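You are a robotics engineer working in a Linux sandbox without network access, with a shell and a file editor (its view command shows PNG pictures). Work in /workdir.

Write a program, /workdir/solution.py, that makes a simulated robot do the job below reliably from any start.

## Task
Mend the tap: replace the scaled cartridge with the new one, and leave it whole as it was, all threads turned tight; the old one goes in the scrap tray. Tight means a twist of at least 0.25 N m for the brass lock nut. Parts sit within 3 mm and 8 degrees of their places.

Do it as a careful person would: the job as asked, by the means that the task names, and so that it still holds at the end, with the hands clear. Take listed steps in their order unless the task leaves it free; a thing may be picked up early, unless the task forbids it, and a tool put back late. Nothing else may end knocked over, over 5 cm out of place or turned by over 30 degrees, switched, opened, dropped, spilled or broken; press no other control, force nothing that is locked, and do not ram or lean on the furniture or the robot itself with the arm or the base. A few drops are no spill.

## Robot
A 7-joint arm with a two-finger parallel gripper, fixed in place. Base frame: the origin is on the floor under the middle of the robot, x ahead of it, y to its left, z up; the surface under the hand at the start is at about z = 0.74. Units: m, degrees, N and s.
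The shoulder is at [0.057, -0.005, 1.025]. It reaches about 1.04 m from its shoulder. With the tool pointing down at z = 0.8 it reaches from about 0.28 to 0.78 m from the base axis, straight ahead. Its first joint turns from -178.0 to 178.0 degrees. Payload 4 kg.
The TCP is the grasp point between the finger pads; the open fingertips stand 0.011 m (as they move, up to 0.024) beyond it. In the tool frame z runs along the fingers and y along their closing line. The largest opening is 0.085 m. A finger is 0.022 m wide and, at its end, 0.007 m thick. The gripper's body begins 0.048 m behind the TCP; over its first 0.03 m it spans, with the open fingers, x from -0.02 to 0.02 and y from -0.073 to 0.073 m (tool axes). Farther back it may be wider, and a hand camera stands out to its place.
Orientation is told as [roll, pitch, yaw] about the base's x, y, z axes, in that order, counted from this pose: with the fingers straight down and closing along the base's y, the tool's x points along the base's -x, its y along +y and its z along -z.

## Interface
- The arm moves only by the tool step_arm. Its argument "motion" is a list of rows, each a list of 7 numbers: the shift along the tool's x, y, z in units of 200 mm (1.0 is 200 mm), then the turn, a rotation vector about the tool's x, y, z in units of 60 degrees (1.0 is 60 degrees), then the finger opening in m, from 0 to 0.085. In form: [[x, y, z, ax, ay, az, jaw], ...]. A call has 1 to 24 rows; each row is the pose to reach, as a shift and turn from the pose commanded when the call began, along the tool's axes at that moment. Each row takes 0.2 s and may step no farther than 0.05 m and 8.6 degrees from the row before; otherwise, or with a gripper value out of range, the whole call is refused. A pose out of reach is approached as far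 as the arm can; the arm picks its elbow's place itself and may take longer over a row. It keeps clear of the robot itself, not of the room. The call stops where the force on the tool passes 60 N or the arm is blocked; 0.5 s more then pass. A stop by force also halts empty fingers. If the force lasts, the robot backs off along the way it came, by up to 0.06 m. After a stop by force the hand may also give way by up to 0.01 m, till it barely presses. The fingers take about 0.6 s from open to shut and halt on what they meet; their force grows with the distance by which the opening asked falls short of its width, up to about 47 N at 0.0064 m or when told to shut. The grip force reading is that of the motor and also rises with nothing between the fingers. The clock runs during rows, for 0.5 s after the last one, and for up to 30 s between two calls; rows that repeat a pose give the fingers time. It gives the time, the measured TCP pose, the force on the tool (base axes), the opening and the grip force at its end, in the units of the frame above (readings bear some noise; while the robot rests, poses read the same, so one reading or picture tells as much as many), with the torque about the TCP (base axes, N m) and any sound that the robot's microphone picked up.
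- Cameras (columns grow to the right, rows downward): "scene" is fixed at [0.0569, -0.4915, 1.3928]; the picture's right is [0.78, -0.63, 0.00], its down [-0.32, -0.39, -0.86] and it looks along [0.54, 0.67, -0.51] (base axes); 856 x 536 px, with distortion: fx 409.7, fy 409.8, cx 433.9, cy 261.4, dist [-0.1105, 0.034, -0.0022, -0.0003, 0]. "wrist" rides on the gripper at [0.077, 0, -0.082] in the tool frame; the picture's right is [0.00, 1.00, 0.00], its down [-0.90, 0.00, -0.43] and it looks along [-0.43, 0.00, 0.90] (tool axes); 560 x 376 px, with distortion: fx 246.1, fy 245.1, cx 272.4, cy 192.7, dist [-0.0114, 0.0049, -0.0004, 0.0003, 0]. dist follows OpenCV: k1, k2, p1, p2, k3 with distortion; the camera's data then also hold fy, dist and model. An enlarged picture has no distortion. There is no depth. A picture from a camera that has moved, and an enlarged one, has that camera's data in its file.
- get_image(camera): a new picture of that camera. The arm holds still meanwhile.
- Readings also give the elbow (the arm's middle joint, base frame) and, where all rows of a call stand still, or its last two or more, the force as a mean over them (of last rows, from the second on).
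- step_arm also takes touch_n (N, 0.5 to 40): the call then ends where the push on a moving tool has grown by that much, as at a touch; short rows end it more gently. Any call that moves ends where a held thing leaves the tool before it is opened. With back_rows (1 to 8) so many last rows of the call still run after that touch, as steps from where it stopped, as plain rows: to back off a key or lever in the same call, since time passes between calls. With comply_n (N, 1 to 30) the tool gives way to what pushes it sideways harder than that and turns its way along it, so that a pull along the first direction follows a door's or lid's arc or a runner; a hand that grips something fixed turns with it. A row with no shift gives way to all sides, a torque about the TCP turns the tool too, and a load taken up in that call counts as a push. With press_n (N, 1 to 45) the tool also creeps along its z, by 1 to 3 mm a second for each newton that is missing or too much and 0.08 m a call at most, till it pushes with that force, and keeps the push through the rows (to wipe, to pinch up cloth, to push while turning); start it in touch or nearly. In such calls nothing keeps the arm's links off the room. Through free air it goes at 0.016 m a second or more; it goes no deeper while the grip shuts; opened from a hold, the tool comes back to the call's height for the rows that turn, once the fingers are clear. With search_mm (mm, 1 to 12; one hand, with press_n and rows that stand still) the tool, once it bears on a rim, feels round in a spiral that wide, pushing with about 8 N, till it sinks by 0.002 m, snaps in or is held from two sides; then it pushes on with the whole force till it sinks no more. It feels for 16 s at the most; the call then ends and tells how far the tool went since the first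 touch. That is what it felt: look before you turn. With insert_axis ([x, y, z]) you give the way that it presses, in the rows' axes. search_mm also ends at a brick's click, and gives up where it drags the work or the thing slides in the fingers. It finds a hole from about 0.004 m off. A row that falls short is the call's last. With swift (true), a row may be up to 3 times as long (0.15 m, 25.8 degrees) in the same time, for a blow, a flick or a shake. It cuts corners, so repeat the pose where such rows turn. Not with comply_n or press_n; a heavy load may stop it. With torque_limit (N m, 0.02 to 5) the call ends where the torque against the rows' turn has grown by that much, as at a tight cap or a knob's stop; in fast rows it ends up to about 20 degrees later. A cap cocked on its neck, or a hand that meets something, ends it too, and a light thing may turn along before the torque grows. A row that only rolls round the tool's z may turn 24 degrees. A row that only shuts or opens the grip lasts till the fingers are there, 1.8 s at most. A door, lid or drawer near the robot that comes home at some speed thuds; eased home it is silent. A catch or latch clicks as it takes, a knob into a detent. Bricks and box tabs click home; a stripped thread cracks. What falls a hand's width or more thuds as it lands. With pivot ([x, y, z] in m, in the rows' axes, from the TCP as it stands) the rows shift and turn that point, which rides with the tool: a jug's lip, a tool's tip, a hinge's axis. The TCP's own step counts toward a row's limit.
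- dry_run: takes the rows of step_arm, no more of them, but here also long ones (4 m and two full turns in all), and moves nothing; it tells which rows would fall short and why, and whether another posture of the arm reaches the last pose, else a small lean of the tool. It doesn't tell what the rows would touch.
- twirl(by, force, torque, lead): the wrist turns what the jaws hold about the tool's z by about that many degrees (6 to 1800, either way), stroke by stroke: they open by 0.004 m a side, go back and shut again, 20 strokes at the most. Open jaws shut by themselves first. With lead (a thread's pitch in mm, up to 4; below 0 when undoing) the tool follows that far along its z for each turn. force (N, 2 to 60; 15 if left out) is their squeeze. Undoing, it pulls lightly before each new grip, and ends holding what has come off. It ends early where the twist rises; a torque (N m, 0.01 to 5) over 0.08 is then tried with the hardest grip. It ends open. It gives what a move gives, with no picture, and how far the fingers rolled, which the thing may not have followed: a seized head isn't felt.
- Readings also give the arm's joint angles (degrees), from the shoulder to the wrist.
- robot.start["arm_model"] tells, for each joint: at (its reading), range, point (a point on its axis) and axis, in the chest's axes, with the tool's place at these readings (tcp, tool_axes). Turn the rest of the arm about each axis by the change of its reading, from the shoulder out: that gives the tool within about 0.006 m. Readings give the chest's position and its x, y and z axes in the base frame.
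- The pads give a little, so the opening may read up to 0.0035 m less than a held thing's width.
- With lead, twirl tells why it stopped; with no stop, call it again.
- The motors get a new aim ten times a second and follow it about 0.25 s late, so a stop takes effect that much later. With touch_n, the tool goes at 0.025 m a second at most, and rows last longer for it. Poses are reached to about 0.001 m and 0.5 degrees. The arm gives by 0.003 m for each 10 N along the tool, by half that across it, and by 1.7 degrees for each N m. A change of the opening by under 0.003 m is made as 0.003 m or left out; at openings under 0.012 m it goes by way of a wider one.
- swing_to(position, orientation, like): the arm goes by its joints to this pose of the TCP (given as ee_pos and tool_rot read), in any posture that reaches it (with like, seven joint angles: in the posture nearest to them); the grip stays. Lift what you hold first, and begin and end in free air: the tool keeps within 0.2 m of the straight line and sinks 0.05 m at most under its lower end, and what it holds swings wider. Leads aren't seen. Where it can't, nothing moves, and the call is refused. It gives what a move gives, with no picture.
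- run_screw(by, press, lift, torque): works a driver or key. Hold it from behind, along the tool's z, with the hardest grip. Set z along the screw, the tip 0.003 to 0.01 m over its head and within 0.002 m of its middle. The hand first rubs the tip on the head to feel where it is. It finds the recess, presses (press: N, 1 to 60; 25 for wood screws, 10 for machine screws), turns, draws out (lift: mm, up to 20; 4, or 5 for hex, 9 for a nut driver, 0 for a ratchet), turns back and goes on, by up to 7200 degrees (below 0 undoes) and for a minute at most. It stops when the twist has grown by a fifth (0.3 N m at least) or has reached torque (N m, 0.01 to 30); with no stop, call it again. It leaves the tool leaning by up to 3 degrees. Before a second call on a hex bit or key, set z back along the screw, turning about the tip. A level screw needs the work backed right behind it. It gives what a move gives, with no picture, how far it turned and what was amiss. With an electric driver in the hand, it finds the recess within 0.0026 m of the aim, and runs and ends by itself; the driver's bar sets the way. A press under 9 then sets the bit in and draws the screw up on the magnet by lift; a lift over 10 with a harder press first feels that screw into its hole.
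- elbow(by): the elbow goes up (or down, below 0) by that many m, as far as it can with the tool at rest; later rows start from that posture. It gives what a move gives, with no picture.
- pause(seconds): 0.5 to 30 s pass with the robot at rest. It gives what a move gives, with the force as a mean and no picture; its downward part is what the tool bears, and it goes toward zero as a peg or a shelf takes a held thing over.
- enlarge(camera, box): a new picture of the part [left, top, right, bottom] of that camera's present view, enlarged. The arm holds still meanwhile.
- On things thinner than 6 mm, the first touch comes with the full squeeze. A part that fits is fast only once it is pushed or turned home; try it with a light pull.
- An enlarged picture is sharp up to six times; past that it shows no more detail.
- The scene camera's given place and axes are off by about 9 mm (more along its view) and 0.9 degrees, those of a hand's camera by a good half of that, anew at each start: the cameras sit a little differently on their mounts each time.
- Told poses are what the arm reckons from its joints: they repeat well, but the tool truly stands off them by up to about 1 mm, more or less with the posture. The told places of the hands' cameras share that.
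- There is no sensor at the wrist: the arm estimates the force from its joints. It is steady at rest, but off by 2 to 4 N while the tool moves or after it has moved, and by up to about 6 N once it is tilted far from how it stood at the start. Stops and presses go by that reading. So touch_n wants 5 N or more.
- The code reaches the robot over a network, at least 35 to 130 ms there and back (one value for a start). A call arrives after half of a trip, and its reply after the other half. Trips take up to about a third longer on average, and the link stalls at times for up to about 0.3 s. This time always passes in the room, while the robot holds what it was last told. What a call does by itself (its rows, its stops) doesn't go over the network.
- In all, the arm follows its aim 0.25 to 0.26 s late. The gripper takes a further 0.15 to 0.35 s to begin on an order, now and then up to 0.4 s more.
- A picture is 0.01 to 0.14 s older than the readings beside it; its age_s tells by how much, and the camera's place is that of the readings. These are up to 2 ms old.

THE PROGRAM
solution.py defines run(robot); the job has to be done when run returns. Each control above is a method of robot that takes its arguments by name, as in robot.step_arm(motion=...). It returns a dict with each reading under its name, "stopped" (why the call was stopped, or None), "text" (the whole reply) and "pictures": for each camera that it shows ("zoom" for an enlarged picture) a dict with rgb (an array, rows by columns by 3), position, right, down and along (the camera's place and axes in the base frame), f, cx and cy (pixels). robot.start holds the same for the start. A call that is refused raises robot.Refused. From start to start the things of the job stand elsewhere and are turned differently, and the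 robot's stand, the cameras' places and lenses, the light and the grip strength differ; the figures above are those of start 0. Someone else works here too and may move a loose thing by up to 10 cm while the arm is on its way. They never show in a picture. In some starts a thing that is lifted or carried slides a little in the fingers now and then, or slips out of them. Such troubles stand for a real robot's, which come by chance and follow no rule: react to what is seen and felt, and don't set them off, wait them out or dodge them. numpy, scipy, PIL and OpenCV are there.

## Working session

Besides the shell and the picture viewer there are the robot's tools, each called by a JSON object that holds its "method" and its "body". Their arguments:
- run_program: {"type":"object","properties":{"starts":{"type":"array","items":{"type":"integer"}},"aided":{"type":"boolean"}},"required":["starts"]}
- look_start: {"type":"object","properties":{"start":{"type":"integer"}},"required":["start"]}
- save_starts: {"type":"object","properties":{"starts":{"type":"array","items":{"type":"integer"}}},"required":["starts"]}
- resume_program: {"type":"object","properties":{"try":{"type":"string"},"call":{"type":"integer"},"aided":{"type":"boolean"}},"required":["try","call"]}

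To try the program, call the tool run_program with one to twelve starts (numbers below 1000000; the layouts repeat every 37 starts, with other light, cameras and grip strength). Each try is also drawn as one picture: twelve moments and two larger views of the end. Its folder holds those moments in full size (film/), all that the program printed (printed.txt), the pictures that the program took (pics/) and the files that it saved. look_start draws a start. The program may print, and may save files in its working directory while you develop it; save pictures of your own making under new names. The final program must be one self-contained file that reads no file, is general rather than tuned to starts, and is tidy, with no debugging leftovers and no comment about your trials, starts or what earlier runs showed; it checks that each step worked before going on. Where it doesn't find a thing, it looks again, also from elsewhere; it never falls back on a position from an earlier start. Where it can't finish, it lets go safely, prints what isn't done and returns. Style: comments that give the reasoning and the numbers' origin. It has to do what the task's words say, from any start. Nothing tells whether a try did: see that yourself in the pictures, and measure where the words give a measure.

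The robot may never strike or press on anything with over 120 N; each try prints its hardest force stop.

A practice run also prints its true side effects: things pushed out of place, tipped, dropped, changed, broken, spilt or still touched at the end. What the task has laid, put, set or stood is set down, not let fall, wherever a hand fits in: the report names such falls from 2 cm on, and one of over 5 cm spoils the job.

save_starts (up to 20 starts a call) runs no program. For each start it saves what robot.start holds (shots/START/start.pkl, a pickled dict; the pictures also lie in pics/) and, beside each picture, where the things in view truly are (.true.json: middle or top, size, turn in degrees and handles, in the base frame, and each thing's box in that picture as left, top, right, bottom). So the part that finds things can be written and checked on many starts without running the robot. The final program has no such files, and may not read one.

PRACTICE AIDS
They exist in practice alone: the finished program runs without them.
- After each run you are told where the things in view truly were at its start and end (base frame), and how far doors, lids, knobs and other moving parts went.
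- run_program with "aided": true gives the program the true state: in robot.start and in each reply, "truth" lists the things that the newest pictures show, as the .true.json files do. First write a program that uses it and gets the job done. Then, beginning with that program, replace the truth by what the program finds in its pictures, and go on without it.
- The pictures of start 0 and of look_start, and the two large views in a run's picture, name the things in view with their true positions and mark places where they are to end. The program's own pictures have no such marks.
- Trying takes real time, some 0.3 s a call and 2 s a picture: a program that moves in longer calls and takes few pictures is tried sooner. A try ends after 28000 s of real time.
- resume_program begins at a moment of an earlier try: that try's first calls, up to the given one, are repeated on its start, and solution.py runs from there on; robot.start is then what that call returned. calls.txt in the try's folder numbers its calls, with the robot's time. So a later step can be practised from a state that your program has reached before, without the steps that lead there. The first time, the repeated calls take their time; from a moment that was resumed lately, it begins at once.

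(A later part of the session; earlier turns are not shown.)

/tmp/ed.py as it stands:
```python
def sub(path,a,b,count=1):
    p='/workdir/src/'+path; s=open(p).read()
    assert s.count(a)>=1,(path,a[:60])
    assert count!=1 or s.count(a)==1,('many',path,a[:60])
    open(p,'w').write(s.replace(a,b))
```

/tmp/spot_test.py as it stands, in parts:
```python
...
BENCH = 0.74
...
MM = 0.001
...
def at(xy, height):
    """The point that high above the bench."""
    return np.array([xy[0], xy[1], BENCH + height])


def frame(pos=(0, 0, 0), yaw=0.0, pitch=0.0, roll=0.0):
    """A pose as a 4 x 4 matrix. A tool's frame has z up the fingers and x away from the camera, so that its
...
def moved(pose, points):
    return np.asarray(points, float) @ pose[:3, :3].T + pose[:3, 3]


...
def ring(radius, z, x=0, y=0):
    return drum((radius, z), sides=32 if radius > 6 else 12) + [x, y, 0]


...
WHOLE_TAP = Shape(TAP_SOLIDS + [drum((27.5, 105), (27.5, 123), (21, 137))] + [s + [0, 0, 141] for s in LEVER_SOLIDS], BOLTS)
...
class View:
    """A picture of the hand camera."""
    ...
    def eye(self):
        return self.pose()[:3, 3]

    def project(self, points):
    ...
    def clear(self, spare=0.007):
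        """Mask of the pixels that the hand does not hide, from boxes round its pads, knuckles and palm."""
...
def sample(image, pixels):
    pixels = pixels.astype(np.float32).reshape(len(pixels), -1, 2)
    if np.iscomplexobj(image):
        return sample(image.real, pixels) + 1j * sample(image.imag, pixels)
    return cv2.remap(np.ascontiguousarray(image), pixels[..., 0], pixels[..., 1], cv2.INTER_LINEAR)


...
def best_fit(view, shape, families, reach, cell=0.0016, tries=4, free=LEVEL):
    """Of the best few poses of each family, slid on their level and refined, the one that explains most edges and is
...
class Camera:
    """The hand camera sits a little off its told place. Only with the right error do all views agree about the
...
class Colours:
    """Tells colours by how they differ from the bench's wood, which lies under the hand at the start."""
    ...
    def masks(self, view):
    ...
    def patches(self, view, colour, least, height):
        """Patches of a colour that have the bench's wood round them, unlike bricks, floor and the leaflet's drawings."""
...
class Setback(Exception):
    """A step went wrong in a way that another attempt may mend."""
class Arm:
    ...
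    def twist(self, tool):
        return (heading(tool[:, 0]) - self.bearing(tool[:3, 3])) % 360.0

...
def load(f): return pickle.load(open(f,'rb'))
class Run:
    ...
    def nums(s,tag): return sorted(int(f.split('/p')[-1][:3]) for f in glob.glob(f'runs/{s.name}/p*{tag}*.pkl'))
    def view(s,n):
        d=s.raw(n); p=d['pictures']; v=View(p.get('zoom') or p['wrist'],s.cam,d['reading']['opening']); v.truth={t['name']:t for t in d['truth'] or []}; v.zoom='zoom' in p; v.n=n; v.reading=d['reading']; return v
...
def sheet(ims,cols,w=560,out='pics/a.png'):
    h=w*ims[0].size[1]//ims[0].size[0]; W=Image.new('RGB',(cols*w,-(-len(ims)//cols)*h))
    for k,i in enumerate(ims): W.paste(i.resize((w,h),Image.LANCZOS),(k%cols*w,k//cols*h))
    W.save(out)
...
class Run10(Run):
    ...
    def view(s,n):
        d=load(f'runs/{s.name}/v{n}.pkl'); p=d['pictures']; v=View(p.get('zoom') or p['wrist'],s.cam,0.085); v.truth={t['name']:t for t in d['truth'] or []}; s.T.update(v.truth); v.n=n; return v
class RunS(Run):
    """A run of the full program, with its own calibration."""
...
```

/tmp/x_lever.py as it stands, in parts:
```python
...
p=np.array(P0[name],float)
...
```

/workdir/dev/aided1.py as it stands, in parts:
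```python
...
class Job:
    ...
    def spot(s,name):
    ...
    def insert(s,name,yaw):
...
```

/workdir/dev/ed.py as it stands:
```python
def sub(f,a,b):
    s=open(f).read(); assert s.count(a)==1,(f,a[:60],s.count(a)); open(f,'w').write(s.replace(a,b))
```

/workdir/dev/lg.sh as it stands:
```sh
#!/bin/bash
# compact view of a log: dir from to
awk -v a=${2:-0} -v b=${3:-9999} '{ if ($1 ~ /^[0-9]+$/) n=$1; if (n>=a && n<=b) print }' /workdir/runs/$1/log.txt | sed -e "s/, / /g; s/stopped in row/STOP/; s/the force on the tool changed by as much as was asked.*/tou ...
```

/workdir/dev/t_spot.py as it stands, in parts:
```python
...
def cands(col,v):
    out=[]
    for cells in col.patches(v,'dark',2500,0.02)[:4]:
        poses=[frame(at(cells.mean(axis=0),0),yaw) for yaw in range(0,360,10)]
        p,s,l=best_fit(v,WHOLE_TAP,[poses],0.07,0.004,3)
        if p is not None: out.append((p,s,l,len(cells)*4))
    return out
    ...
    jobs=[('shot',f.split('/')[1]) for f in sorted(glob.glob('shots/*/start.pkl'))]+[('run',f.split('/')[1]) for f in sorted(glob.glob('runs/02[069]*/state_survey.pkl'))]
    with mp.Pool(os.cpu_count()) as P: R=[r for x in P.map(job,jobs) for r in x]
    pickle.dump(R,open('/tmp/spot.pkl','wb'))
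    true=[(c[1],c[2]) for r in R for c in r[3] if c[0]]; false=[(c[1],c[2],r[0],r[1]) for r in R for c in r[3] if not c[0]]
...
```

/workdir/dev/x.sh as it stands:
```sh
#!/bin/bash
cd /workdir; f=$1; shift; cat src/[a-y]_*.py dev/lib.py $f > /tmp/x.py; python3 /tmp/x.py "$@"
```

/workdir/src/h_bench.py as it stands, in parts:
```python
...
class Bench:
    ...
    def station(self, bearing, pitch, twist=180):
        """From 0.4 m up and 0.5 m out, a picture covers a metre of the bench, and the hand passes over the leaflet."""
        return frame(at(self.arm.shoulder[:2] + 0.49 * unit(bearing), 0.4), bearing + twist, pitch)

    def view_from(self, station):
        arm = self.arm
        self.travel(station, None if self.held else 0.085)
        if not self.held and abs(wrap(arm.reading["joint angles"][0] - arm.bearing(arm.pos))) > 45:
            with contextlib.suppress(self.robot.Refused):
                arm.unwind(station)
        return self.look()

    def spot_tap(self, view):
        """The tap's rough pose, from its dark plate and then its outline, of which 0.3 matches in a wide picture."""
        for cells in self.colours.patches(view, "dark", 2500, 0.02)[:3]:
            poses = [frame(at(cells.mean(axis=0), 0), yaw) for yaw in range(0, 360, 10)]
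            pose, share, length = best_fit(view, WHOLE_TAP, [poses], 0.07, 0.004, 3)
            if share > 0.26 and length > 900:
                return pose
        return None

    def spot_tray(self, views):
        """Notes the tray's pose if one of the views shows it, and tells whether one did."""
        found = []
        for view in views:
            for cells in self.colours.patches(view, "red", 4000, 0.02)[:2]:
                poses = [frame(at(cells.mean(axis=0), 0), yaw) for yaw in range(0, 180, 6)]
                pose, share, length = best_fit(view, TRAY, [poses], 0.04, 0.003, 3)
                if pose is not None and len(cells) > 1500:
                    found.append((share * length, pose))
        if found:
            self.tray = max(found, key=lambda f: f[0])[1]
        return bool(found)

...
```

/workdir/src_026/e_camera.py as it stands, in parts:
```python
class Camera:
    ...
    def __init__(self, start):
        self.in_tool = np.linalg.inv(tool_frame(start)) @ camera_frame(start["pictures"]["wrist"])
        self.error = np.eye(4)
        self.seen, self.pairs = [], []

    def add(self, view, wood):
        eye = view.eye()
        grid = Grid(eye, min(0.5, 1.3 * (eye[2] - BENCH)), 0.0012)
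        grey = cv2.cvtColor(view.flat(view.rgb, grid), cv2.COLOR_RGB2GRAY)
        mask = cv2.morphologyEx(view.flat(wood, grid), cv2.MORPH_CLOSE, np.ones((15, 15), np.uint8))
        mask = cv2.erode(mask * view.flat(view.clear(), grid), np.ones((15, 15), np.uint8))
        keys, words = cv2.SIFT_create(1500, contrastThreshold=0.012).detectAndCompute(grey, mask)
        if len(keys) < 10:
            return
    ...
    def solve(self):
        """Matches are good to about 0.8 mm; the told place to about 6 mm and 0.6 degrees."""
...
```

```bash
cd /workdir && dev/lg.sh 029_start124 0 999 130 | sed -n '100,226p' | grep -v "TRAY\|unwind\| find t"; echo; dev/lg.sh 029_start128 0 999 130 | sed -n '505,511p;215,252p' | grep -v "TRAY\|unwind\| find t"
```

```text
>>> Setback: the old cartridge slipped out of the fingers.
82 rise t175.6 n3 [597.1 52.5 301.6] [-4.5 10.1 95.1] F [0.5 0.7 -0.5] Tz -0.15 op 0 46 q7 -95  
83 hover t179.6 n15 [510.4 107.0 137.7] [0.1 -0.2 -82.0] F [-0.46 0.84 0.17] Tz -0.01 op 85.2 0 q7 49  
   fit LEVER 0.59 [500.2 181.0 27.1] [180.0 -2.0 -81.9] 371
   found lever True
  T mixer lever [0.504 0.143 0.753] -173.0 tilt 177 [0.734 0.771]
85 hover t184.3 n11 [521.7 -130.7 138.7] [-0.1 -0.1 164.4] F [-1.2 -0.03 0.44] Tz 0.05 op 85.2 0 q7 -17  
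   fit SHROUD 0.76 [594.6 -151.1 0] [0 0 -0.7] 305
   found shroud True
  T dome shroud [0.595 -0.151 0.756] -110.0 tilt 0 [0.74 0.772]
87 hover t188.4 n9 [306.2 173.6 138.1] [0.2 -0.1 -144.6] F [0.86 0.64 0.14] Tz 0 op 85.2 0 q7 -25  
   fit NUT 0.83 [369.3 218.2 0] [0 0 -4.5] 271
   found nut True
  T brass lock nut [0.369 0.219 0.748] -5.0 tilt 0 [0.74 0.757]
89 hover t190.9 n7 [409.2 -56.5 138.5] [0.1 0 171.1] F [-0.41 0.32 0.22] Tz -0.07 op 85.2 0 q7 -18  
   fit CARTRIDGE 0.76 [484.6 -67.0 0] [0 0 26.0] 280
   found new cartridge True
  T new cartridge [0.486 -0.066 0.775] 116.0 tilt 0 [0.74 0.811]
99 hover t204.3 n5 [458.1 123.1 137.7] [0.1 -0.1 -162.5] F [-0.18 -0.12 -1.07] Tz 0.02 op 85.2 0 q7 -25  
   fit CARTRIDGE 0.33 [510.0 130.2 0] [0 0 10.9] 360
101 hover t207.0 n5 [523.5 49.9 247.6] [0.2 0 180.0] F [0.38 -0.61 0.15] Tz 0.01 op 85.2 0 q7 -23  
   fit CARTRIDGE 0.45 [599.0 47.6 113.2] [1.2 5.3 99.0] 363
   found old cartridge False
  T scaled cartridge [0.512 0.132 0.788] 99.0 tilt 4 [0.751 0.825]
103 grip_on_tap t210.3 n8 [600.5 50.3 190.7] [0.1 0 95.4] F [-0.13 0.53 0.76] Tz 0.12 op 54.5 0 q7 -74  
104 reach_down t212.9 n6 [599.8 49.5 146.4] [0.2 0 95.5] F [0.6 1.2 1.1] Tz 0.08 op 54.5 0 q7 -73 {'touch_n': 7} 
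105 grip_on_tap t214.6 n2 [599.9 49.5 146.8] [0.2 0 95.5] F [0.56 1.22 1.09] Tz 0.07 op 0 44 q7 -73  
106 grip_on_tap t216.2 n2 [599.9 49.5 146.7] [0.2 0 95.5] F [0.58 1.2 1.14] Tz 0.07 op 54.5 0 q7 -73  
107 rise t217.5 n3 [600.3 50.3 197.0] [0.2 0 95.5] F [-0.6 -0.1 -1.2] Tz 0.03 op 54.5 0 q7 -75  
108 hover t221.2 n14 [510.8 108.8 137.6] [0.3 -0.2 -82.0] F [0.46 0.35 0.6] Tz 0.05 op 85.2 0 q7 56  
   fit LEVER 0.61 [500.3 181.0 27.1] [180.0 -2.0 -82.1] 369
   found lever True
  T mixer lever [0.504 0.143 0.753] -173.0 tilt 177 [0.734 0.771]
110 hover t225.4 n11 [521.1 -129.9 138.6] [0 0.5 164.0] F [-0.31 1.19 0.17] Tz -0.03 op 85.2 0 q7 -9  
   fit SHROUD 0.76 [594.7 -151.2 0] [0 0 -0.6] 304
   found shroud True
  T dome shroud [0.595 -0.151 0.756] -110.0 tilt 0 [0.74 0.772]
112 hover t229.8 n9 [306.6 174.7 137.2] [0.2 0.3 -144.7] F [0.37 -0.75 -0.33] Tz 0.06 op 85.2 0 q7 -17  
   fit NUT 0.83 [369.2 218.2 0] [0 0 -5.1] 269
   found nut True
  T brass lock nut [0.369 0.219 0.748] -5.0 tilt 0 [0.74 0.757]
114 hover t232.4 n7 [408.7 -54.6 138.0] [0.2 0.3 171.0] F [-0.77 0.26 -0.4] Tz -0.12 op 85.2 0 q7 -10  
   fit CARTRIDGE 0.75 [484.7 -66.9 0] [0 0 26.1] 280
   found new cartridge True
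  T new cartridge [0.486 -0.066 0.775] 116.0 tilt 0 [0.74 0.811]
124 hover t246.4 n5 [458.9 121.8 137.5] [0.3 0 -163.2] F [0.19 0.59 -0.06] Tz -0.02 op 85.2 0 q7 -18  
   fit CARTRIDGE 0.33 [509.8 130.0 0] [0 0 94.7] 351
126 hover t248.7 n3 [436.7 111.3 137.5] [0.3 0 -163.7] F [0.87 -0.23 0.65] Tz 0.12 op 85.2 0 q7 -17  
   fit CARTRIDGE 0.36 [510.9 130.3 0] [0 0 97.7] 279
   found old cartridge True
  T scaled cartridge [0.512 0.132 0.788] 99.0 tilt 4 [0.751 0.825]
128 hover t250.5 n3 [438.0 109.6 138.0] [0.3 0 -163.7] F [0.79 0.51 0.88] Tz 0.02 op 85.2 0 q7 -17  
   fit CARTRIDGE 0.35 [510.9 130.4 0] [0 0 101.9] 278
   found old cartridge True
  T scaled cartridge [0.512 0.132 0.788] 99.0 tilt 4 [0.751 0.825]
131 pick t253.0 n4 [511.6 130.9 100.8] [0.3 0 -163.7] F [-0.59 0 0.62] Tz -0.11 op 54.5 0 q7 -19  
   note look_again [0.1468 363.656] [0.2 0.1 0] [0 0 -2.2]
>>> Setback: the old cartridge is no longer where it was.
133 rise t254.5 n3 [511.4 130.8 151.6] [0.3 0.1 -163.7] F [0.9 0.4 -2.5] Tz -0.17 op 54.5 0 q7 -16  
134 hover t257.0 n8 [510.1 108.0 139.5] [0.3 0.2 -82.2] F [-0.13 0.43 -0.42] Tz -0.07 op 85.2 0 q7 53  
   fit LEVER 0.61 [500.3 181.0 27.1] [180.0 -2.0 -82.9] 369
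144 hover t273.9 n6 [472.2 167.2 139.1] [-0.2 0.2 -158.0] F [-0.56 0.11 -0.05] Tz 0.06 op 85.2 0 q7 -25  
   fit LEVER 0.48 [500.0 181.2 27.1] [180.0 -2.0 -82.6] 485
146 hover t277.7 n4 [476.9 84.7 138.9] [-0.2 0.2 -168.7] F [0.13 0.32 -0.55] Tz -0.02 op 85.2 0 q7 -23  
   fit LEVER 0.53 [500.1 180.9 27.1] [180.0 -2.0 -81.8] 558
148 hover t283.2 n5 [553.1 49.4 249.3] [-0.1 0.1 179.6] F [-0.8 0.38 0.11] Tz -0.11 op 85.2 0 q7 -22  
   fit LEVER 0.52 [608.9 49.3 123.3] [-4.4 12.4 178.4] 577
   found lever True
  T mixer lever [0.504 0.143 0.753] -173.0 tilt 177 [0.734 0.771]
150 hover t289.6 n6 [519.3 -130.5 138.0] [-0.2 0 163.8] F [0.34 -0.08 -0.42] Tz -0.04 op 85.2 0 q7 -18  
   fit SHROUD 0.77 [594.6 -150.9 0] [0 0 -1.2] 307
   found shroud True
  T dome shroud [0.595 -0.151 0.756] -110.0 tilt 0 [0.74 0.772]
152 hover t294.1 n9 [306.6 175.2 138.9] [0 0.1 -145.1] F [-0.53 -1.18 -1.01] Tz -0.08 op 85.2 0 q7 -27  
   fit NUT 0.82 [369.1 218.2 0] [0 0 -4.6] 269
   found nut True
  T brass lock nut [0.369 0.219 0.748] -5.0 tilt 0 [0.74 0.757]
154 hover t296.3 n5 [437.6 109.1 138.9] [0 0.1 -164.0] F [-0.72 0.38 -0.84] Tz -0.09 op 85.2 0 q7 -25  
   fit CARTRIDGE 0.33 [510.7 130.7 0] [0 0 -172.1] 277
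164 hover t310.1 n6 [436.0 130.3 138.7] [-0.3 0 -161.1] F [0.58 -0.23 -0.1] Tz -0.05 op 85.2 0 q7 -26  
   fit CARTRIDGE 0.31 [509.9 129.9 0] [0 0 -167.0] 361
166 hover t312.6 n5 [522.6 50.3 249.1] [0.1 0.1 179.6] F [-1.03 -0.85 0.72] Tz 0 op 85.2 0 q7 -24  
   fit CARTRIDGE 0.43 [597.2 47.4 114.4] [6.1 -2.3 172.9] 387
   found old cartridge False
  T scaled cartridge [0.512 0.132 0.788] 99.0 tilt 4 [0.751 0.825]
168 hover t315.9 n6 [408.1 -54.8 138.1] [-0.3 0 170.8] F [-1.22 0.44 -0.13] Tz 0.04 op 85.2 0 q7 -20  
   fit CARTRIDGE 0.76 [484.8 -66.8 0] [0 0 25.8] 293
   found new cartridge True
  T new cartridge [0.486 -0.066 0.775] 116.0 tilt 0 [0.74 0.811]
170 grip_on_tap t319.7 n12 [599.4 50.0 191.1] [0 -0.1 95.0] F [-0.06 -0.2 0.49] Tz -0.04 op 54.5 0 q7 -98  
171 reach_down t322.3 n6 [599.9 49.4 147.8] [0 -0.1 95.1] F [-1.3 0.7 0.5] Tz 0.03 op 54.5 0 q7 -98 {'touch_n': 7} 
172 grip_on_tap t323.9 n2 [599.5 49.9 147.6] [0 -0.1 95.1] F [-0.71 0.47 0.29] Tz 0.07 op 0 44 q7 -98  
173 grip_on_tap t325.6 n2 [599.5 49.9 147.6] [0 -0.1 95.1] F [-0.58 0.4 0.25] Tz 0.07 op 54.0 0 q7 -98  

162 rise t282.3 n3 [611.4 70.3 213.7] [-0.1 0 -83.0] F [-0.8 -1.5 -1.2] Tz 0.12 op 54.0 0 q7 62  
163 hover t284.6 n8 [527.0 41.8 137.6] [0.1 -0.1 -36.4] F [-2.82 -0.95 -0.38] Tz 0.03 op 85.1 0 q7 94  
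   fit LEVER 0.67 [467.5 84.0 27.1] [180.0 -2.0 -36.6] 359
   found lever True
  T mixer lever [0.498 0.062 0.755] -126.0 tilt 174 [0.733 0.777]
165 hover t289.6 n13 [506.3 -80.7 137.9] [-0.1 0 169.6] F [-2.08 0.11 -0.77] Tz 0.07 op 85.1 0 q7 -16  
   fit SHROUD 0.75 [581.2 -96.5 0] [0 0 -0.3] 297
   found shroud True
  T dome shroud [0.582 -0.096 0.756] -98.0 tilt 0 [0.74 0.772]
167 hover t293.6 n8 [339.8 173.5 137.5] [0.2 0 -148.2] F [-1.7 -0.56 -0.1] Tz -0.12 op 85.1 0 q7 -25  
   fit NUT 0.83 [406.0 211.9 0] [0 0 -1.8] 263
   found nut True
  T brass lock nut [0.406 0.213 0.748] 32.0 tilt 0 [0.74 0.757]
169 hover t295.8 n6 [522.9 101.0 248.0] [0.1 0 -179.7] F [-2.73 -0.3 1.14] Tz -0.1 op 85.1 0 q7 -27  
   fit CARTRIDGE 0.43 [594.3 108.4 114.7] [-30.7 42.7 -107.4] 423
   found old cartridge True
  T scaled cartridge [0.604 0.084 0.88] -105.0 tilt 50 [0.839 0.922]
171 hover t298.7 n6 [359.7 19.9 138.1] [-0.1 -0.1 -176.3] F [-2.6 -0.08 -1.18] Tz -0.18 op 85.1 0 q7 -16  
   fit CARTRIDGE 0.72 [436.2 23.3 0] [0 0 107.9] 270
   found new cartridge True
  T new cartridge [0.436 0.025 0.775] -162.0 tilt 0 [0.74 0.811]
173 hover t301.0 n6 [522.5 100.9 248.0] [-0.1 0 -179.9] F [-2.51 -0.55 0.08] Tz 0.13 op 85.1 0 q7 -26  
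   fit CARTRIDGE 0.46 [594.6 108.2 115.7] [-27.3 41.9 -104.1] 421
   found old cartridge True
  T scaled cartridge [0.604 0.084 0.88] -105.0 tilt 50 [0.839 0.922]
176 pick t305.8 n10 [611.5 72.0 197.2] [-0.1 0.1 -66.2] F [-1.63 -0.25 0.54] Tz -0.05 op 54.0 0 q7 75  
   note look_again [0.3781 344.7891] [-0.7 -0.1 0.6] [0.1 -0.1 -3.7]
178 reach_down t308.3 n6 [611.4 72.6 163.4] [-0.1 0.1 -68.6] F [-2.2 0.9 0.2] Tz 0.14 op 54.0 0 q7 72 {'touch_n': 7} 
179 pick t309.9 n2 [611.5 72.0 163.9] [-0.2 0 -68.6] F [-3.3 -1.9 1.09] Tz 0.13 op 24.3 30 q7 72  
180 rise t311.0 n3 [611.2 72.9 213.7] [-0.1 0.1 -68.6] F [-2.4 -0.5 -2.5] Tz -0.05 op 24.3 30 q7 74  
   note regard [0.4765] [1.1 1.1 0.9] [-0.4 0.7 0]
  T scaled cartridge [0.605 0.085 0.93] -105.0 tilt 51 [0.889 0.972]
182 hover t314.1 n11 [485.6 261.3 188.1] [0 0.1 -148.4] F [-1.98 -0.4 -0.79] Tz -0.14 op 24.3 30 q7 -17  
>>> Setback: the hand can't reach into the tray.
184 rise t317.3 n2 [485.6 260.7 218.1] [-0.1 0.1 -148.4] F [-2.5 -0.7 -2.2] Tz -0.22 op 24.3 30 q7 -16  
=== done put_on shroud True tap [599.6 99.8 0]
376 hover t635.0 n13 [527.3 40.3 138.9] [0.2 -0.2 -36.8] F [-3.35 -0.22 0.16] Tz -0.02 op 85.1 0 q7 103  
   fit LEVER 0.65 [467.5 84.0 27.1] [180.0 -2.0 -36.2] 361
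   found lever True
  T mixer lever [0.498 0.062 0.755] -126.0 tilt 174 [0.733 0.777]
>>> Setback: the hand had no room to take the lever.
378 rise t638.4 n3 [527.3 39.7 189.2] [0.2 -0.2 -36.7] F [-1.1 0.4 -1.4] Tz -0.08 op 85.1 0 q7 106  
```

```bash
cd /workdir && sleep 200; cat /tmp/spot.out; python3 - <<'E'
import pickle,json,numpy as np
o=[]
for k in range(37):
    try:
        st=pickle.load(open(f'shots/{k}/start.pkl','rb')); T=json.load(open(f'shots/{k}/pics/000_scene.true.json'))['things']
    except Exception as e: print(k,e); continue
    xy=[t['centre'][:2] for t in T if 'shroud' in t['name']]
    if not xy: print(k,'not seen'); continue
    b=lambda p: np.degrees(np.arctan2(p[1]+.005,p[0]-.057))
    o.append((k,round(b(xy[0])-b(st['ee_pos'])),round(np.hypot(xy[0][0]-.057,xy[0][1]+.005),2)))
print(o)
E
```

```text
201 true shares [0.27  0.29  0.31  0.34  0.372] len [1009.  1545.5 2476. ]
false 109 [(np.float64(0.49), 931, '029_start125', 2), (np.float64(0.48), 1054, '1067', 0), (np.float64(0.46), 1104, '9', 0), (np.float64(0.46), 1063, '1070', 0), (np.float64(0.43), 1572, '026_start114', 2), (np.float64(0.38), 1878, '026_start113', 0), (np.float64(0.38), 1643, '020_start57', 2), (np.float64(0.38), 1473, '11', 0), (np.float64(0.38), 1221, '101', 0), (np.float64(0.38), 975, '026_start112', 0), (np.float64(0.37), 1615, '1022', 0), (np.float64(0.37), 1172, '1', 0), (np.float64(0.37), 1099, '1012', 0), (np.float64(0.36), 1872, '1072', 0), (np.float64(0.36), 1296, '35', 0)]
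[(0, 45, np.float64(0.6)), (1, 33, np.float64(0.6)), (2, 32, np.float64(0.55)), (3, -34, np.float64(0.6)), (4, 38, np.float64(0.55)), (5, 18, np.float64(0.6)), (6, -8, np.float64(0.54)), (7, 41, np.float64(0.54)), (8, -14, np.float64(0.6)), (9, 18, np.float64(0.59)), (10, -20, np.float64(0.54)), (11, 1, np.float64(0.66)), (12, -55, np.float64(0.54)), (13, 37, np.float64(0.55)), (14, 16, np.float64(0.54)), (15, 5, np.float64(0.6)), (16, -4, np.float64(0.65)), (17, 47, np.float64(0.55)), (18, 9, np.float64(0.54)), (19, -43, np.float64(0.64)), (20, 0, np.float64(0.6)), (21, 10, np.float64(0.55)), (22, 4, np.float64(0.6)), (23, 3, np.float64(0.58)), (24, -12, np.float64(0.69)), (25, 16, np.float64(0.56)), (26, -22, np.float64(0.59)), (27, 21, np.float64(0.54)), (28, 49, np.float64(0.59)), (29, -5, np.float64(0.59)), (30, 5, np.float64(0.55)), (31, -1, np.float64(0.54)), (32, -51, np.float64(0.64)), (33, 28, np.float64(0.61)), (34, 13, np.float64(0.59)), (35, 33, np.float64(0.59)), (36, -22, np.float64(0.54))]
```

```bash
cd /workdir && python3 - <<'E'
import pickle,numpy as np
R=pickle.load(open('/tmp/spot.pkl','rb'))
n=0
for k,i,vis,c in R:
    f=[x for x in c if not x[0] and x[1]>0.26 and x[2]>900]
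    if f: print(k,i,vis,[(int(a),float(b),l,m) for a,b,l,m in c]); n+=1
print(n)
E
```

```text
1 0 0.44 [(0, 0.37, 1172, 3968), (0, 0.23, 2494, 3640)]
1002 0 0.0 [(0, 0.29, 2839, 4584)]
101 0 0.33 [(0, 0.38, 1221, 6032), (0, 0.23, 2970, 5096), (1, 0.37, 1832, 3320)]
1011 0 0.89 [(0, 0.31, 2358, 13020), (1, 0.33, 2393, 9012), (1, 0.34, 2393, 2580)]
1012 0 0.56 [(0, 0.37, 1099, 4452), (1, 0.31, 1754, 4236)]
1017 0 0.33 [(0, 0.35, 1216, 3560), (0, 0.19, 2546, 2720)]
1022 0 0.44 [(0, 0.37, 1615, 11136), (1, 0.28, 1872, 7564)]
1027 0 1.0 [(1, 0.37, 2506, 7444), (0, 0.34, 1930, 3096)]
1028 0 0.11 [(0, 0.19, 2925, 4680), (1, 0.36, 1187, 3224), (0, 0.27, 2365, 3148), (0, 0.26, 2304, 2752)]
1035 0 0.56 [(1, 0.29, 2096, 6960), (0, 0.31, 1245, 3532)]
1067 0 0.33 [(1, 0.36, 1607, 6284), (0, 0.48, 1054, 3812)]
1070 0 0.67 [(1, 0.35, 2403, 7156), (0, 0.46, 1063, 2692)]
1072 0 0.33 [(0, 0.36, 1872, 12928), (1, 0.35, 1662, 6856)]
1076 0 0.0 [(0, 0.3, 1415, 3128)]
11 0 1.0 [(0, 0.15, 2874, 11872), (1, 0.36, 2497, 7100), (1, 0.36, 2492, 4448), (0, 0.38, 1473, 2672)]
13 0 0.56 [(0, 0.35, 1242, 5300), (1, 0.33, 1819, 4592)]
25 0 0.78 [(1, 0.31, 2080, 8384), (0, 0.29, 2297, 3316)]
27 0 1.0 [(1, 0.36, 2538, 7116), (0, 0.23, 1839, 3680), (0, 0.3, 1926, 3316), (1, 0.36, 2529, 3180)]
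34 0 1.0 [(0, 0.33, 1870, 9832), (1, 0.35, 2493, 6800), (1, 0.35, 2493, 4172)]
35 0 0.56 [(0, 0.22, 2006, 4776), (0, 0.36, 1296, 4504), (1, 0.32, 1816, 4072), (0, 0.2, 2471, 2916)]
9 0 1.0 [(1, 0.36, 2564, 7164), (1, 0.36, 2564, 3012), (0, 0.46, 1104, 2816)]
020_start13 0 0.56 [(0, 0.35, 1242, 5300), (1, 0.33, 1819, 4592)]
020_start13 2 1.0 [(1, 0.4, 2897, 10404), (0, 0.36, 1211, 10196)]
020_start4 2 1.0 [(0, 0.27, 2179, 21504), (1, 0.42, 3174, 18488)]
020_start57 2 1.0 [(0, 0.38, 1643, 17292), (1, 0.35, 3371, 8400)]
026_start110 0 0.11 [(1, 0.3, 1236, 3548), (0, 0.27, 2087, 2780), (0, 0.27, 2136, 2548)]
026_start110 2 1.0 [(1, 0.36, 3198, 16876), (0, 0.32, 1954, 12644)]
026_start111 2 1.0 [(1, 0.38, 3406, 10780), (0, 0.34, 1564, 8352), (0, 0.23, 2681, 7716)]
026_start112 0 0.11 [(0, 0.38, 975, 2724)]
026_start112 2 1.0 [(1, 0.41, 3515, 11524), (0, 0.3, 1683, 5100)]
026_start113 0 1.0 [(1, 0.41, 2581, 7064), (0, 0.24, 1170, 3488), (0, 0.38, 1878, 3016), (1, 0.41, 2581, 2976)]
026_start113 2 1.0 [(0, 0.3, 2067, 17060), (1, 0.42, 2984, 11416), (0, 0.24, 2529, 6088)]
026_start114 2 1.0 [(0, 0.43, 1572, 16600), (1, 0.42, 3331, 8720)]
026_start116 2 1.0 [(0, 0.33, 1158, 24304), (0, 0.28, 2617, 16816), (1, 0.38, 3407, 11264)]
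026_start117 2 1.0 [(0, 0.29, 1894, 14264), (1, 0.38, 2993, 11268), (0, 0.2, 2612, 7844)]
026_start118 2 1.0 [(0, 0.33, 1213, 14456), (1, 0.41, 2927, 10152)]
026_start119 2 1.0 [(0, 0.34, 1985, 15520), (1, 0.38, 3359, 9340)]
026_start120 2 1.0 [(0, 0.32, 1537, 13424), (1, 0.38, 3404, 9504)]
029_start124 2 1.0 [(1, 0.42, 2900, 11368), (0, 0.34, 1437, 10136)]
029_start125 0 0.78 [(1, 0.31, 2377, 7304), (0, 0.32, 2081, 6744), (0, 0.28, 2102, 3844)]
029_start125 2 0.89 [(0, 0.2, 2666, 23004), (1, 0.37, 2826, 11132), (0, 0.49, 931, 5692), (0, 0.24, 2791, 2508)]
029_start128 2 1.0 [(0, 0.31, 1979, 17488), (1, 0.39, 3187, 9408)]
029_start129 2 1.0 [(0, 0.3, 1912, 10960), (1, 0.39, 3192, 10484), (0, 0.31, 1334, 6056)]
029_start131 0 0.67 [(1, 0.3, 2261, 8112), (0, 0.21, 2080, 7880), (0, 0.32, 1807, 2516)]
44
```

```bash
cd /workdir && cat > dev/t_dark2.py <<'E'
ims=[]
def show(v,col):
    im=Image.fromarray(v.rgb); d=ImageDraw.Draw(im); m=col.masks(v)
    for cells in col.patches(v,'dark',2500,0.02):
        u=v.project(np.c_[cells,np.full(len(cells),BENCH+0.02)]); h=cv2.convexHull(u.astype(np.float32))[:,0]; d.polygon([tuple(p) for p in h],outline=(255,0,0))
    ims.append(im); ims.append(Image.fromarray((np.dstack([m['dark'],m['wood'],m['paper']])*255).astype(np.uint8)))
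for k in ('1011','34'):
    st=load(f'shots/{k}/start.pkl'); v=View(st['pictures']['wrist'],Camera(st),st['opening']); show(v,Colours(v))
for k in ('026_start114','026_start116'):
    R=RunS(k); show(R.view(R.nums('survey')[1]),Colours(R.view(0)))
sheet(ims,2)
E
dev/x.sh dev/t_dark2.py
```

```text
(no output)
```

View /workdir/pics/a.png

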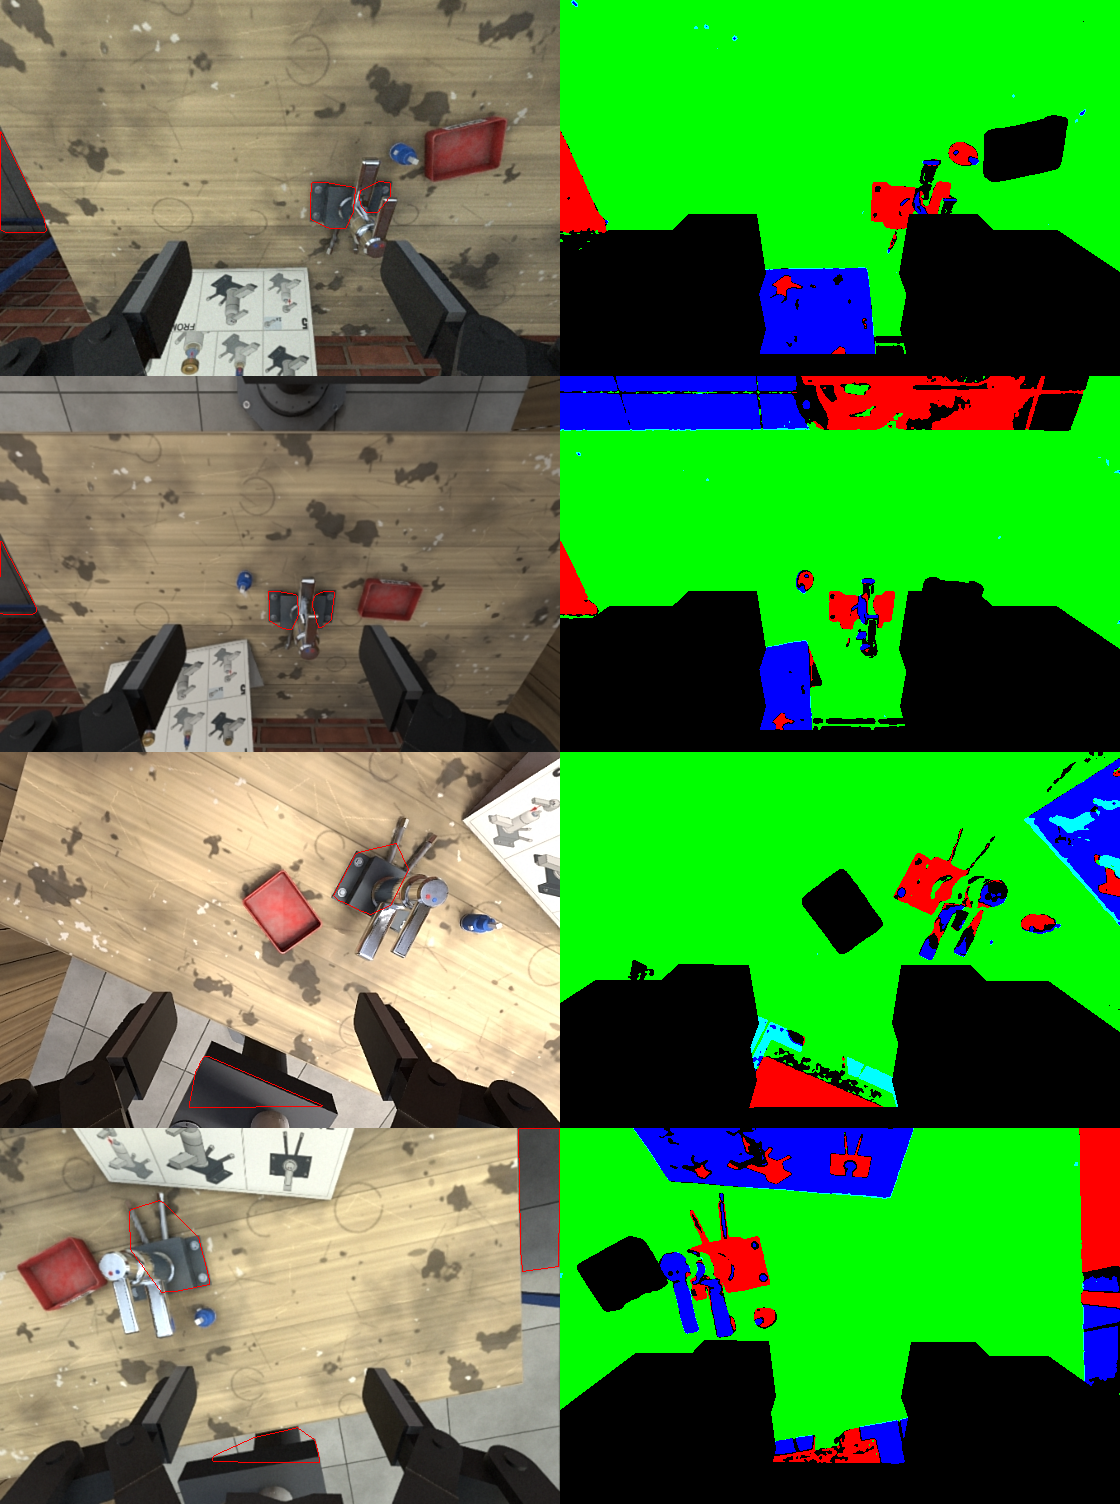

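```bash
cd /workdir && python3 - <<'E'
s=open('dev/t_spot.py').read()
s=s.replace("out.append((p,s,l,len(cells)*4))","""
            u=v.project(moved(p,np.r_[ring(130,0),ring(170,0)]*MM)); m=col.masks(v); seen=sample(v.clear(),u)>0; w=sample(m['wood'],u)>0
            out.append((p,s,l,(round(seen.mean(),2),round(w.sum()/max(1,seen.sum()),2),round(float(np.hypot(p[0,3]-.057,p[1,3])),2))))""")
s=s.replace("    with mp.Pool","    old={r[0] for r in pickle.load(open('/tmp/spot.pkl','rb')) if any(not x[0] and x[1]>0.26 for x in r[3]) or hash(r[0])%4==0}; jobs=[j for j in jobs if j[1] in old]\n    with mp.Pool").replace("'/tmp/spot.pkl','wb'","'/tmp/spot2.pkl','wb'")
open('dev/t_spot2.py','w').write(s)
E
export OMP_NUM_THREADS=1 OPENBLAS_NUM_THREADS=1; time dev/x.sh dev/t_spot2.py >/dev/null; python3 - <<'E'
import pickle,numpy as np
R=pickle.load(open('/tmp/spot2.pkl','rb'))
T=np.array([(c[1],c[2],*c[3]) for r in R for c in r[3] if c[0]]); print(len(T)); print(np.percentile(T,[0,2,5,20,50,100],axis=0).round(2))
F=sorted([(float(c[3][1]),float(c[3][0]),c[3][2],float(c[1]),c[2],r[0]) for r in R for c in r[3] if not c[0] and c[1]>0.24],reverse=True)
for f in F[:22]: print(f)
E
```

```text
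111
[[2.7000e-01 1.1870e+03 4.1000e-01 7.1000e-01 5.3000e-01]
 [2.8000e-01 1.2482e+03 4.5000e-01 7.3000e-01 5.4000e-01]
 [3.0000e-01 1.5800e+03 5.6000e-01 7.5000e-01 5.4000e-01]
 [3.2000e-01 2.0710e+03 6.9000e-01 8.4000e-01 5.4000e-01]
 [3.5000e-01 2.4950e+03 8.1000e-01 9.0000e-01 5.8000e-01]
 [4.3000e-01 3.7340e+03 1.0000e+00 1.0000e+00 6.9000e-01]]
(1.0, 0.27, 0.93, 0.36, 1872, '1072')
(1.0, 0.23, 0.86, 0.32, 1807, '029_start131')
(1.0, 0.2, 1.02, 0.35, 1216, '1017')
(1.0, 0.19, 0.87, 0.38, 1473, '11')
(1.0, 0.17, 1.02, 0.46, 1104, '9')
(1.0, 0.16, 1.05, 0.46, 1063, '1070')
(0.96, 0.44, 0.08, 0.36, 1211, '020_start13')
(0.94, 0.25, 0.8, 0.29, 2297, '25')
(0.93, 0.23, 1.04, 0.37, 1615, '1022')
(0.93, 0.22, 1.08, 0.36, 1296, '35')
(0.93, 0.22, 0.97, 0.34, 1930, '1027')
(0.93, 0.22, 0.96, 0.3, 1926, '27')
(0.93, 0.22, 0.95, 0.37, 1172, '1')
(0.92, 0.41, 0.38, 0.31, 1245, '1035')
(0.91, 0.36, 0.79, 0.25, 2510, '33')
(0.88, 0.41, 0.11, 0.32, 1954, '026_start110')
(0.88, 0.38, 0.91, 0.31, 2358, '1011')
(0.88, 0.27, 0.93, 0.33, 1870, '34')
(0.87, 0.36, 0.88, 0.32, 2081, '029_start125')
(0.87, 0.36, 0.11, 0.49, 931, '029_start125')
(0.86, 0.22, 1.03, 0.35, 1242, '13')
(0.86, 0.22, 1.03, 0.35, 1242, '020_start13')
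real	1m35.967s
user	2m55.136s
sys	0m5.901s
```

```bash
cd /workdir && python3 - <<'E'
import sys; sys.path.insert(0,'dev')
from ed import sub
sub('src/h_bench.py','''        """The tap's rough pose, from its dark plate and then its outline, of which 0.3 matches in a wide picture."""
        for cells in self.colours.patches(view, "dark", 2500, 0.02)[:3]:
            poses = [frame(at(cells.mean(axis=0), 0), yaw) for yaw in range(0, 360, 10)]
            pose, share, length = best_fit(view, WHOLE_TAP, [poses], 0.07, 0.004, 3)
            if share > 0.26 and length > 900:
                return pose
        return None
''','''        """The tap's rough pose, from its dark plate and then its outline, of which 0.3 matches in a wide picture.
        Floor tiles may match as well, but have no wood in view all round them."""
        wood, around = self.colours.masks(view)["wood"], np.concatenate([ring(130, 0), ring(170, 0)]) * MM
        for cells in self.colours.patches(view, "dark", 2500, 0.02)[:5]:
            poses = [frame(at(cells.mean(axis=0), 0), yaw) for yaw in range(0, 360, 10)]
            pose, share, _ = best_fit(view, WHOLE_TAP, [poses], 0.07, 0.004, 3)
            if share > 0.26 and sample(wood, view.project(moved(pose, around))).mean() > 0.45:
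                if all(np.linalg.norm(pose[:2, 3] - xy) > 0.1 for xy in self.unfit):
                    return pose
        return None
''')
sub('src/h_bench.py','''        arm = self.arm
        bearing, side = arm.bearing(arm.pos), 90 if arm.twist(arm.pose()) < 180 else 270
        views = [View(self.robot.start["pictures"]["wrist"], self.camera, arm.jaw), self.view_from(self.station(bearing, 0, side))]
        self.tap = self.spot_tap(views[1])
        self.tap = self.spot_tap(views[0]) if self.tap is None else self.tap
        for turn in (0, 40, -40, 80, -80):
            if self.tap is None:
                self.tap = self.spot_tap(self.view_from(self.station(bearing + turn, 18)))
        if self.tap is None:
            raise Setback("the tap is nowhere to be seen")
''','''        arm, start = self.arm, self.robot.start
        bearing, side = arm.bearing(start["ee_pos"]), 90 if arm.twist(arm.pose()) < 180 else 270
        views = [self.view_from(self.station(bearing, 0, side)), View(start["pictures"]["wrist"], self.camera, start["opening"])]
        further = (self.view_from(self.station(bearing + turn, 18)) for turn in (0, 40, 80, 20, -40, -80, -20))
        self.tap = next((pose for pose in map(self.spot_tap, itertools.chain(views, further)) if pose is not None), None)
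        if self.tap is None:
            self.unfit = []
            raise Setback("the tap is nowhere to be seen")
        # Should this not be the tap after all, the next attempt looks elsewhere.
        self.unfit.append(self.tap[:2, 3])
''')
sub('src/h_bench.py','''        for view in views:
            self.camera.add(view, self.colours.masks(view)["wood"])
        self.camera.solve()
''','''        self.camera.calibrate(views, self.colours)
''')
sub('src/e_camera.py','''        self.seen, self.pairs = [], []

    def add(self, view, wood):
''','''        self.seen, self.pairs = [], []

    def calibrate(self, views, colours):
        self.error, self.seen, self.pairs = np.eye(4), [], []
        for view in views:
            self.add(view, colours.masks(view)["wood"])
        self.solve()

    def add(self, view, wood):
''')
E
grep -n "unfit" src/*.py; dev/lg.sh 029_start125 0 999 130 | grep -v "TRAY\|unwind\| find t" | sed -n '/done take_off nut/,$p' | head -70
```

```text
src/h_bench.py:17:        self.unfit = []  # places where something was in the way of setting a part down
src/h_bench.py:136:                if all(np.linalg.norm(pose[:2, 3] - xy) > 0.1 for xy in self.unfit):
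src/h_bench.py:194:            self.unfit = []
src/h_bench.py:197:        self.unfit.append(self.tap[:2, 3])
src/h_bench.py:354:        self.unfit += leads
src/i_job.py:83:        for xy in self.unfit:
src/i_job.py:122:            self.unfit.append(tool[:2, 3])
=== done take_off nut True tap [599.9 -0.3 0]
201 grip_on_tap t436.8 n17 [600.2 -0.6 191.4] [0.1 -0.1 89.8] F [1.07 1.54 1.94] Tz -0.01 op 54.4 0 q7 -58  
202 reach_down t439.3 n6 [599.8 -0.4 147.1] [0.1 -0.1 89.8] F [0.1 2.0 0.3] Tz 0.14 op 54.4 0 q7 -56 {'touch_n': 7} 
203 grip_on_tap t440.9 n2 [599.8 -0.5 147.1] [0.1 -0.1 89.8] F [0.02 1.93 0.36] Tz 0.15 op 23.9 51 q7 -56  
204 strain t442.7 n6 [599.8 -0.5 158.4] [0.1 -0.1 89.8] F [0.28 1.11 -1.45] Tz -0.1 op 23.9 51 q7 -57  
205 lift_clear t444.3 n5 [599.5 -0.9 192.7] [0.1 -0.1 89.8] F [0.2 0.7 -0.2] Tz -0.15 op 23.9 51 q7 -58  
   note regard [0.5245] [-0.3 -1.3 0.3] [-0.6 0 0]
  T scaled cartridge [0.598 0 0.906] -90.0 tilt 0 [0.87 0.941]
207 regard_ t445.6 n3 [605.3 -5.2 199.8] [-6.3 0 89.9] F [0.5 0.7 -0.2] Tz -0.16 op 23.9 50 q7 -55  
208 regard_ t447.6 n4 [605.3 -5.4 199.8] [-6.3 0 89.9] F [0.46 0.71 0.17] Tz -0.16 op 56.5 0 q7 -55  ['heard: thud']
>>> MONKEY drops old cartridge off [-5. -5.  3.] [-6.  0.]
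209 regard_ t448.8 n3 [603.8 -6.0 249.4] [-6.4 0.1 89.9] F [0.9 1.0 -0.5] Tz 0 op 56.5 0 q7 -58  
210 regard_ t450.4 n2 [604.3 -5.7 249.4] [-6.3 0.1 89.9] F [0.77 0.67 -0.14] Tz 0.01 op 0 28 q7 -58  
>>> Setback: the old cartridge slipped out of the fingers.
211 rise t451.6 n3 [604.7 -5.7 299.7] [-6.4 0.1 89.9] F [1.1 0.6 1.0] Tz -0.13 op 0 29 q7 -61  
212 hover t454.9 n13 [429.6 176.8 138.5] [0.1 0 -174.3] F [0.46 1.6 0.11] Tz 0.08 op 85.3 0 q7 7  
   fit LEVER 0.46 [505.1 194.3 24.9] [-90.0 6.7 -173.4] 421
   found lever True
  T mixer lever [0.471 0.176 0.776] -176.0 tilt 90 [0.739 0.813]
214 hover t459.0 n9 [507.0 -171.8 138.9] [0 0 159.0] F [-0.12 0.86 1.15] Tz 0.02 op 85.3 0 q7 30  
   fit SHROUD 0.65 [579.2 -198.5 0] [0 0 -0.6] 295
   found shroud True
  T dome shroud [0.579 -0.198 0.756] -121.0 tilt 0 [0.74 0.772]
216 hover t462.4 n5 [378.1 -204.6 139.5] [0 -0.1 147.3] F [-0.05 0.62 0.7] Tz -0.17 op 85.3 0 q7 33  
   fit NUT 0.86 [441.5 -247.4 0] [0 0 -2.1] 261
   found nut True
  T brass lock nut [0.442 -0.247 0.748] -69.0 tilt 0 [0.74 0.757]
218 hover t464.4 n5 [330.0 -100.2 138.9] [0.2 -0.1 159.4] F [0.67 0.11 0.8] Tz -0.13 op 85.3 0 q7 26  
   fit CARTRIDGE 0.74 [401.9 -127.4 0] [0 0 104.7] 284
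   found new cartridge True
  T new cartridge [0.402 -0.125 0.775] -165.0 tilt 0 [0.74 0.811]
229 hover t480.4 n6 [556.1 117.4 139.1] [0.1 -0.2 -166.6] F [-0.24 0.85 1.19] Tz 0.11 op 85.3 0 q7 -3  
   fit CARTRIDGE 0.34 [634.3 163.0 17.3] [76.2 -90.0 0] 360
231 hover t482.9 n5 [523.0 -0.3 250.2] [0.4 0.3 179.7] F [-0.67 0.97 0.23] Tz -0.04 op 85.3 0 q7 -1  
   fit CARTRIDGE 0.42 [593.2 -7.2 106.8] [-0.3 17.2 45.1] 402
   found old cartridge True
  T scaled cartridge [0.625 0.13 0.757] -13.0 tilt 90 [0.735 0.779]
233 hover t485.6 n3 [523.2 0 249.9] [0.4 0.2 179.7] F [-0.26 1.42 -0.24] Tz -0.05 op 85.3 0 q7 -1  
   fit CARTRIDGE 0.42 [592.6 -6.8 106.2] [0.9 17.3 44.6] 402
   found old cartridge True
  T scaled cartridge [0.625 0.13 0.757] -13.0 tilt 90 [0.735 0.779]
236 pick t489.1 n4 [606.9 2.8 208.6] [0.2 -12.9 179.3] F [1.72 0.06 1.32] Tz 0.02 op 54.4 0 q7 -1  
   note look_again [0.0914 363.4981] [0.1 0.7 -0.4] [1.1 0 0.1]
>>> Setback: the old cartridge is no longer where it was.
238 rise t490.5 n3 [606.7 2.9 259.1] [0.2 -12.8 179.3] F [0.6 0 -0.1] Tz -0.09 op 54.4 0 q7 -1  
239 hover t492.8 n7 [432.8 176.2 139.7] [0.1 0 -173.4] F [0.58 1.14 0.73] Tz -0.08 op 85.3 0 q7 -21  
   fit LEVER 0.44 [505.2 194.2 24.9] [-90.0 6.7 -173.3] 417
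   found lever True
  T mixer lever [0.471 0.176 0.776] -176.0 tilt 90 [0.739 0.813]
241 hover t497.0 n9 [507.8 -170.8 139.1] [-0.1 0.2 159.2] F [0.55 0.08 1.23] Tz -0.07 op 85.3 0 q7 4  
   fit SHROUD 0.66 [579.1 -198.8 0] [0 0 -0.1] 294
   found shroud True
  T dome shroud [0.579 -0.198 0.756] -121.0 tilt 0 [0.74 0.772]
243 hover t500.6 n5 [377.5 -205.2 139.4] [-0.1 -0.2 147.3] F [0.16 2.22 0.88] Tz -0.03 op 85.3 0 q7 6  
   fit NUT 0.83 [441.5 -247.5 0] [0 0 -2.4] 261
   found nut True
  T brass lock nut [0.442 -0.247 0.748] -69.0 tilt 0 [0.74 0.757]
245 hover t503.1 n7 [523.4 0.5 249.5] [0.1 -0.1 179.8] F [0.98 0.63 0.68] Tz 0 op 85.3 0 q7 -1  
   fit CARTRIDGE 0.43 [594.9 -9.1 107.8] [-0.5 17.3 58.2] 404
   found old cartridge True
  T scaled cartridge [0.625 0.13 0.757] -13.0 tilt 90 [0.735 0.779]
247 hover t506.2 n7 [329.8 -100.1 139.7] [0 -0.2 159.6] F [-0.16 0.48 0.79] Tz -0.09 op 85.3 0 q7 2  
   fit CARTRIDGE 0.73 [401.9 -127.0 0] [0 0 104.7] 284
   found new cartridge True
  T new cartridge [0.402 -0.125 0.775] -165.0 tilt 0 [0.74 0.811]
249 hover t508.9 n7 [522.7 0.3 249.4] [0.2 0.1 179.6] F [0.26 0.51 0.71] Tz -0.09 op 85.3 0 q7 -1  
   fit CARTRIDGE 0.43 [594.5 -8.6 108.1] [-0.1 17.1 58.3] 403
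   found old cartridge True
  T scaled cartridge [0.625 0.13 0.757] -13.0 tilt 90 [0.735 0.779]
252 pick t512.4 n4 [604.5 4.5 209.7] [-0.1 -9.1 179.1] F [0.33 1.04 0.48] Tz -0.01 op 54.4 0 q7 -1  
```

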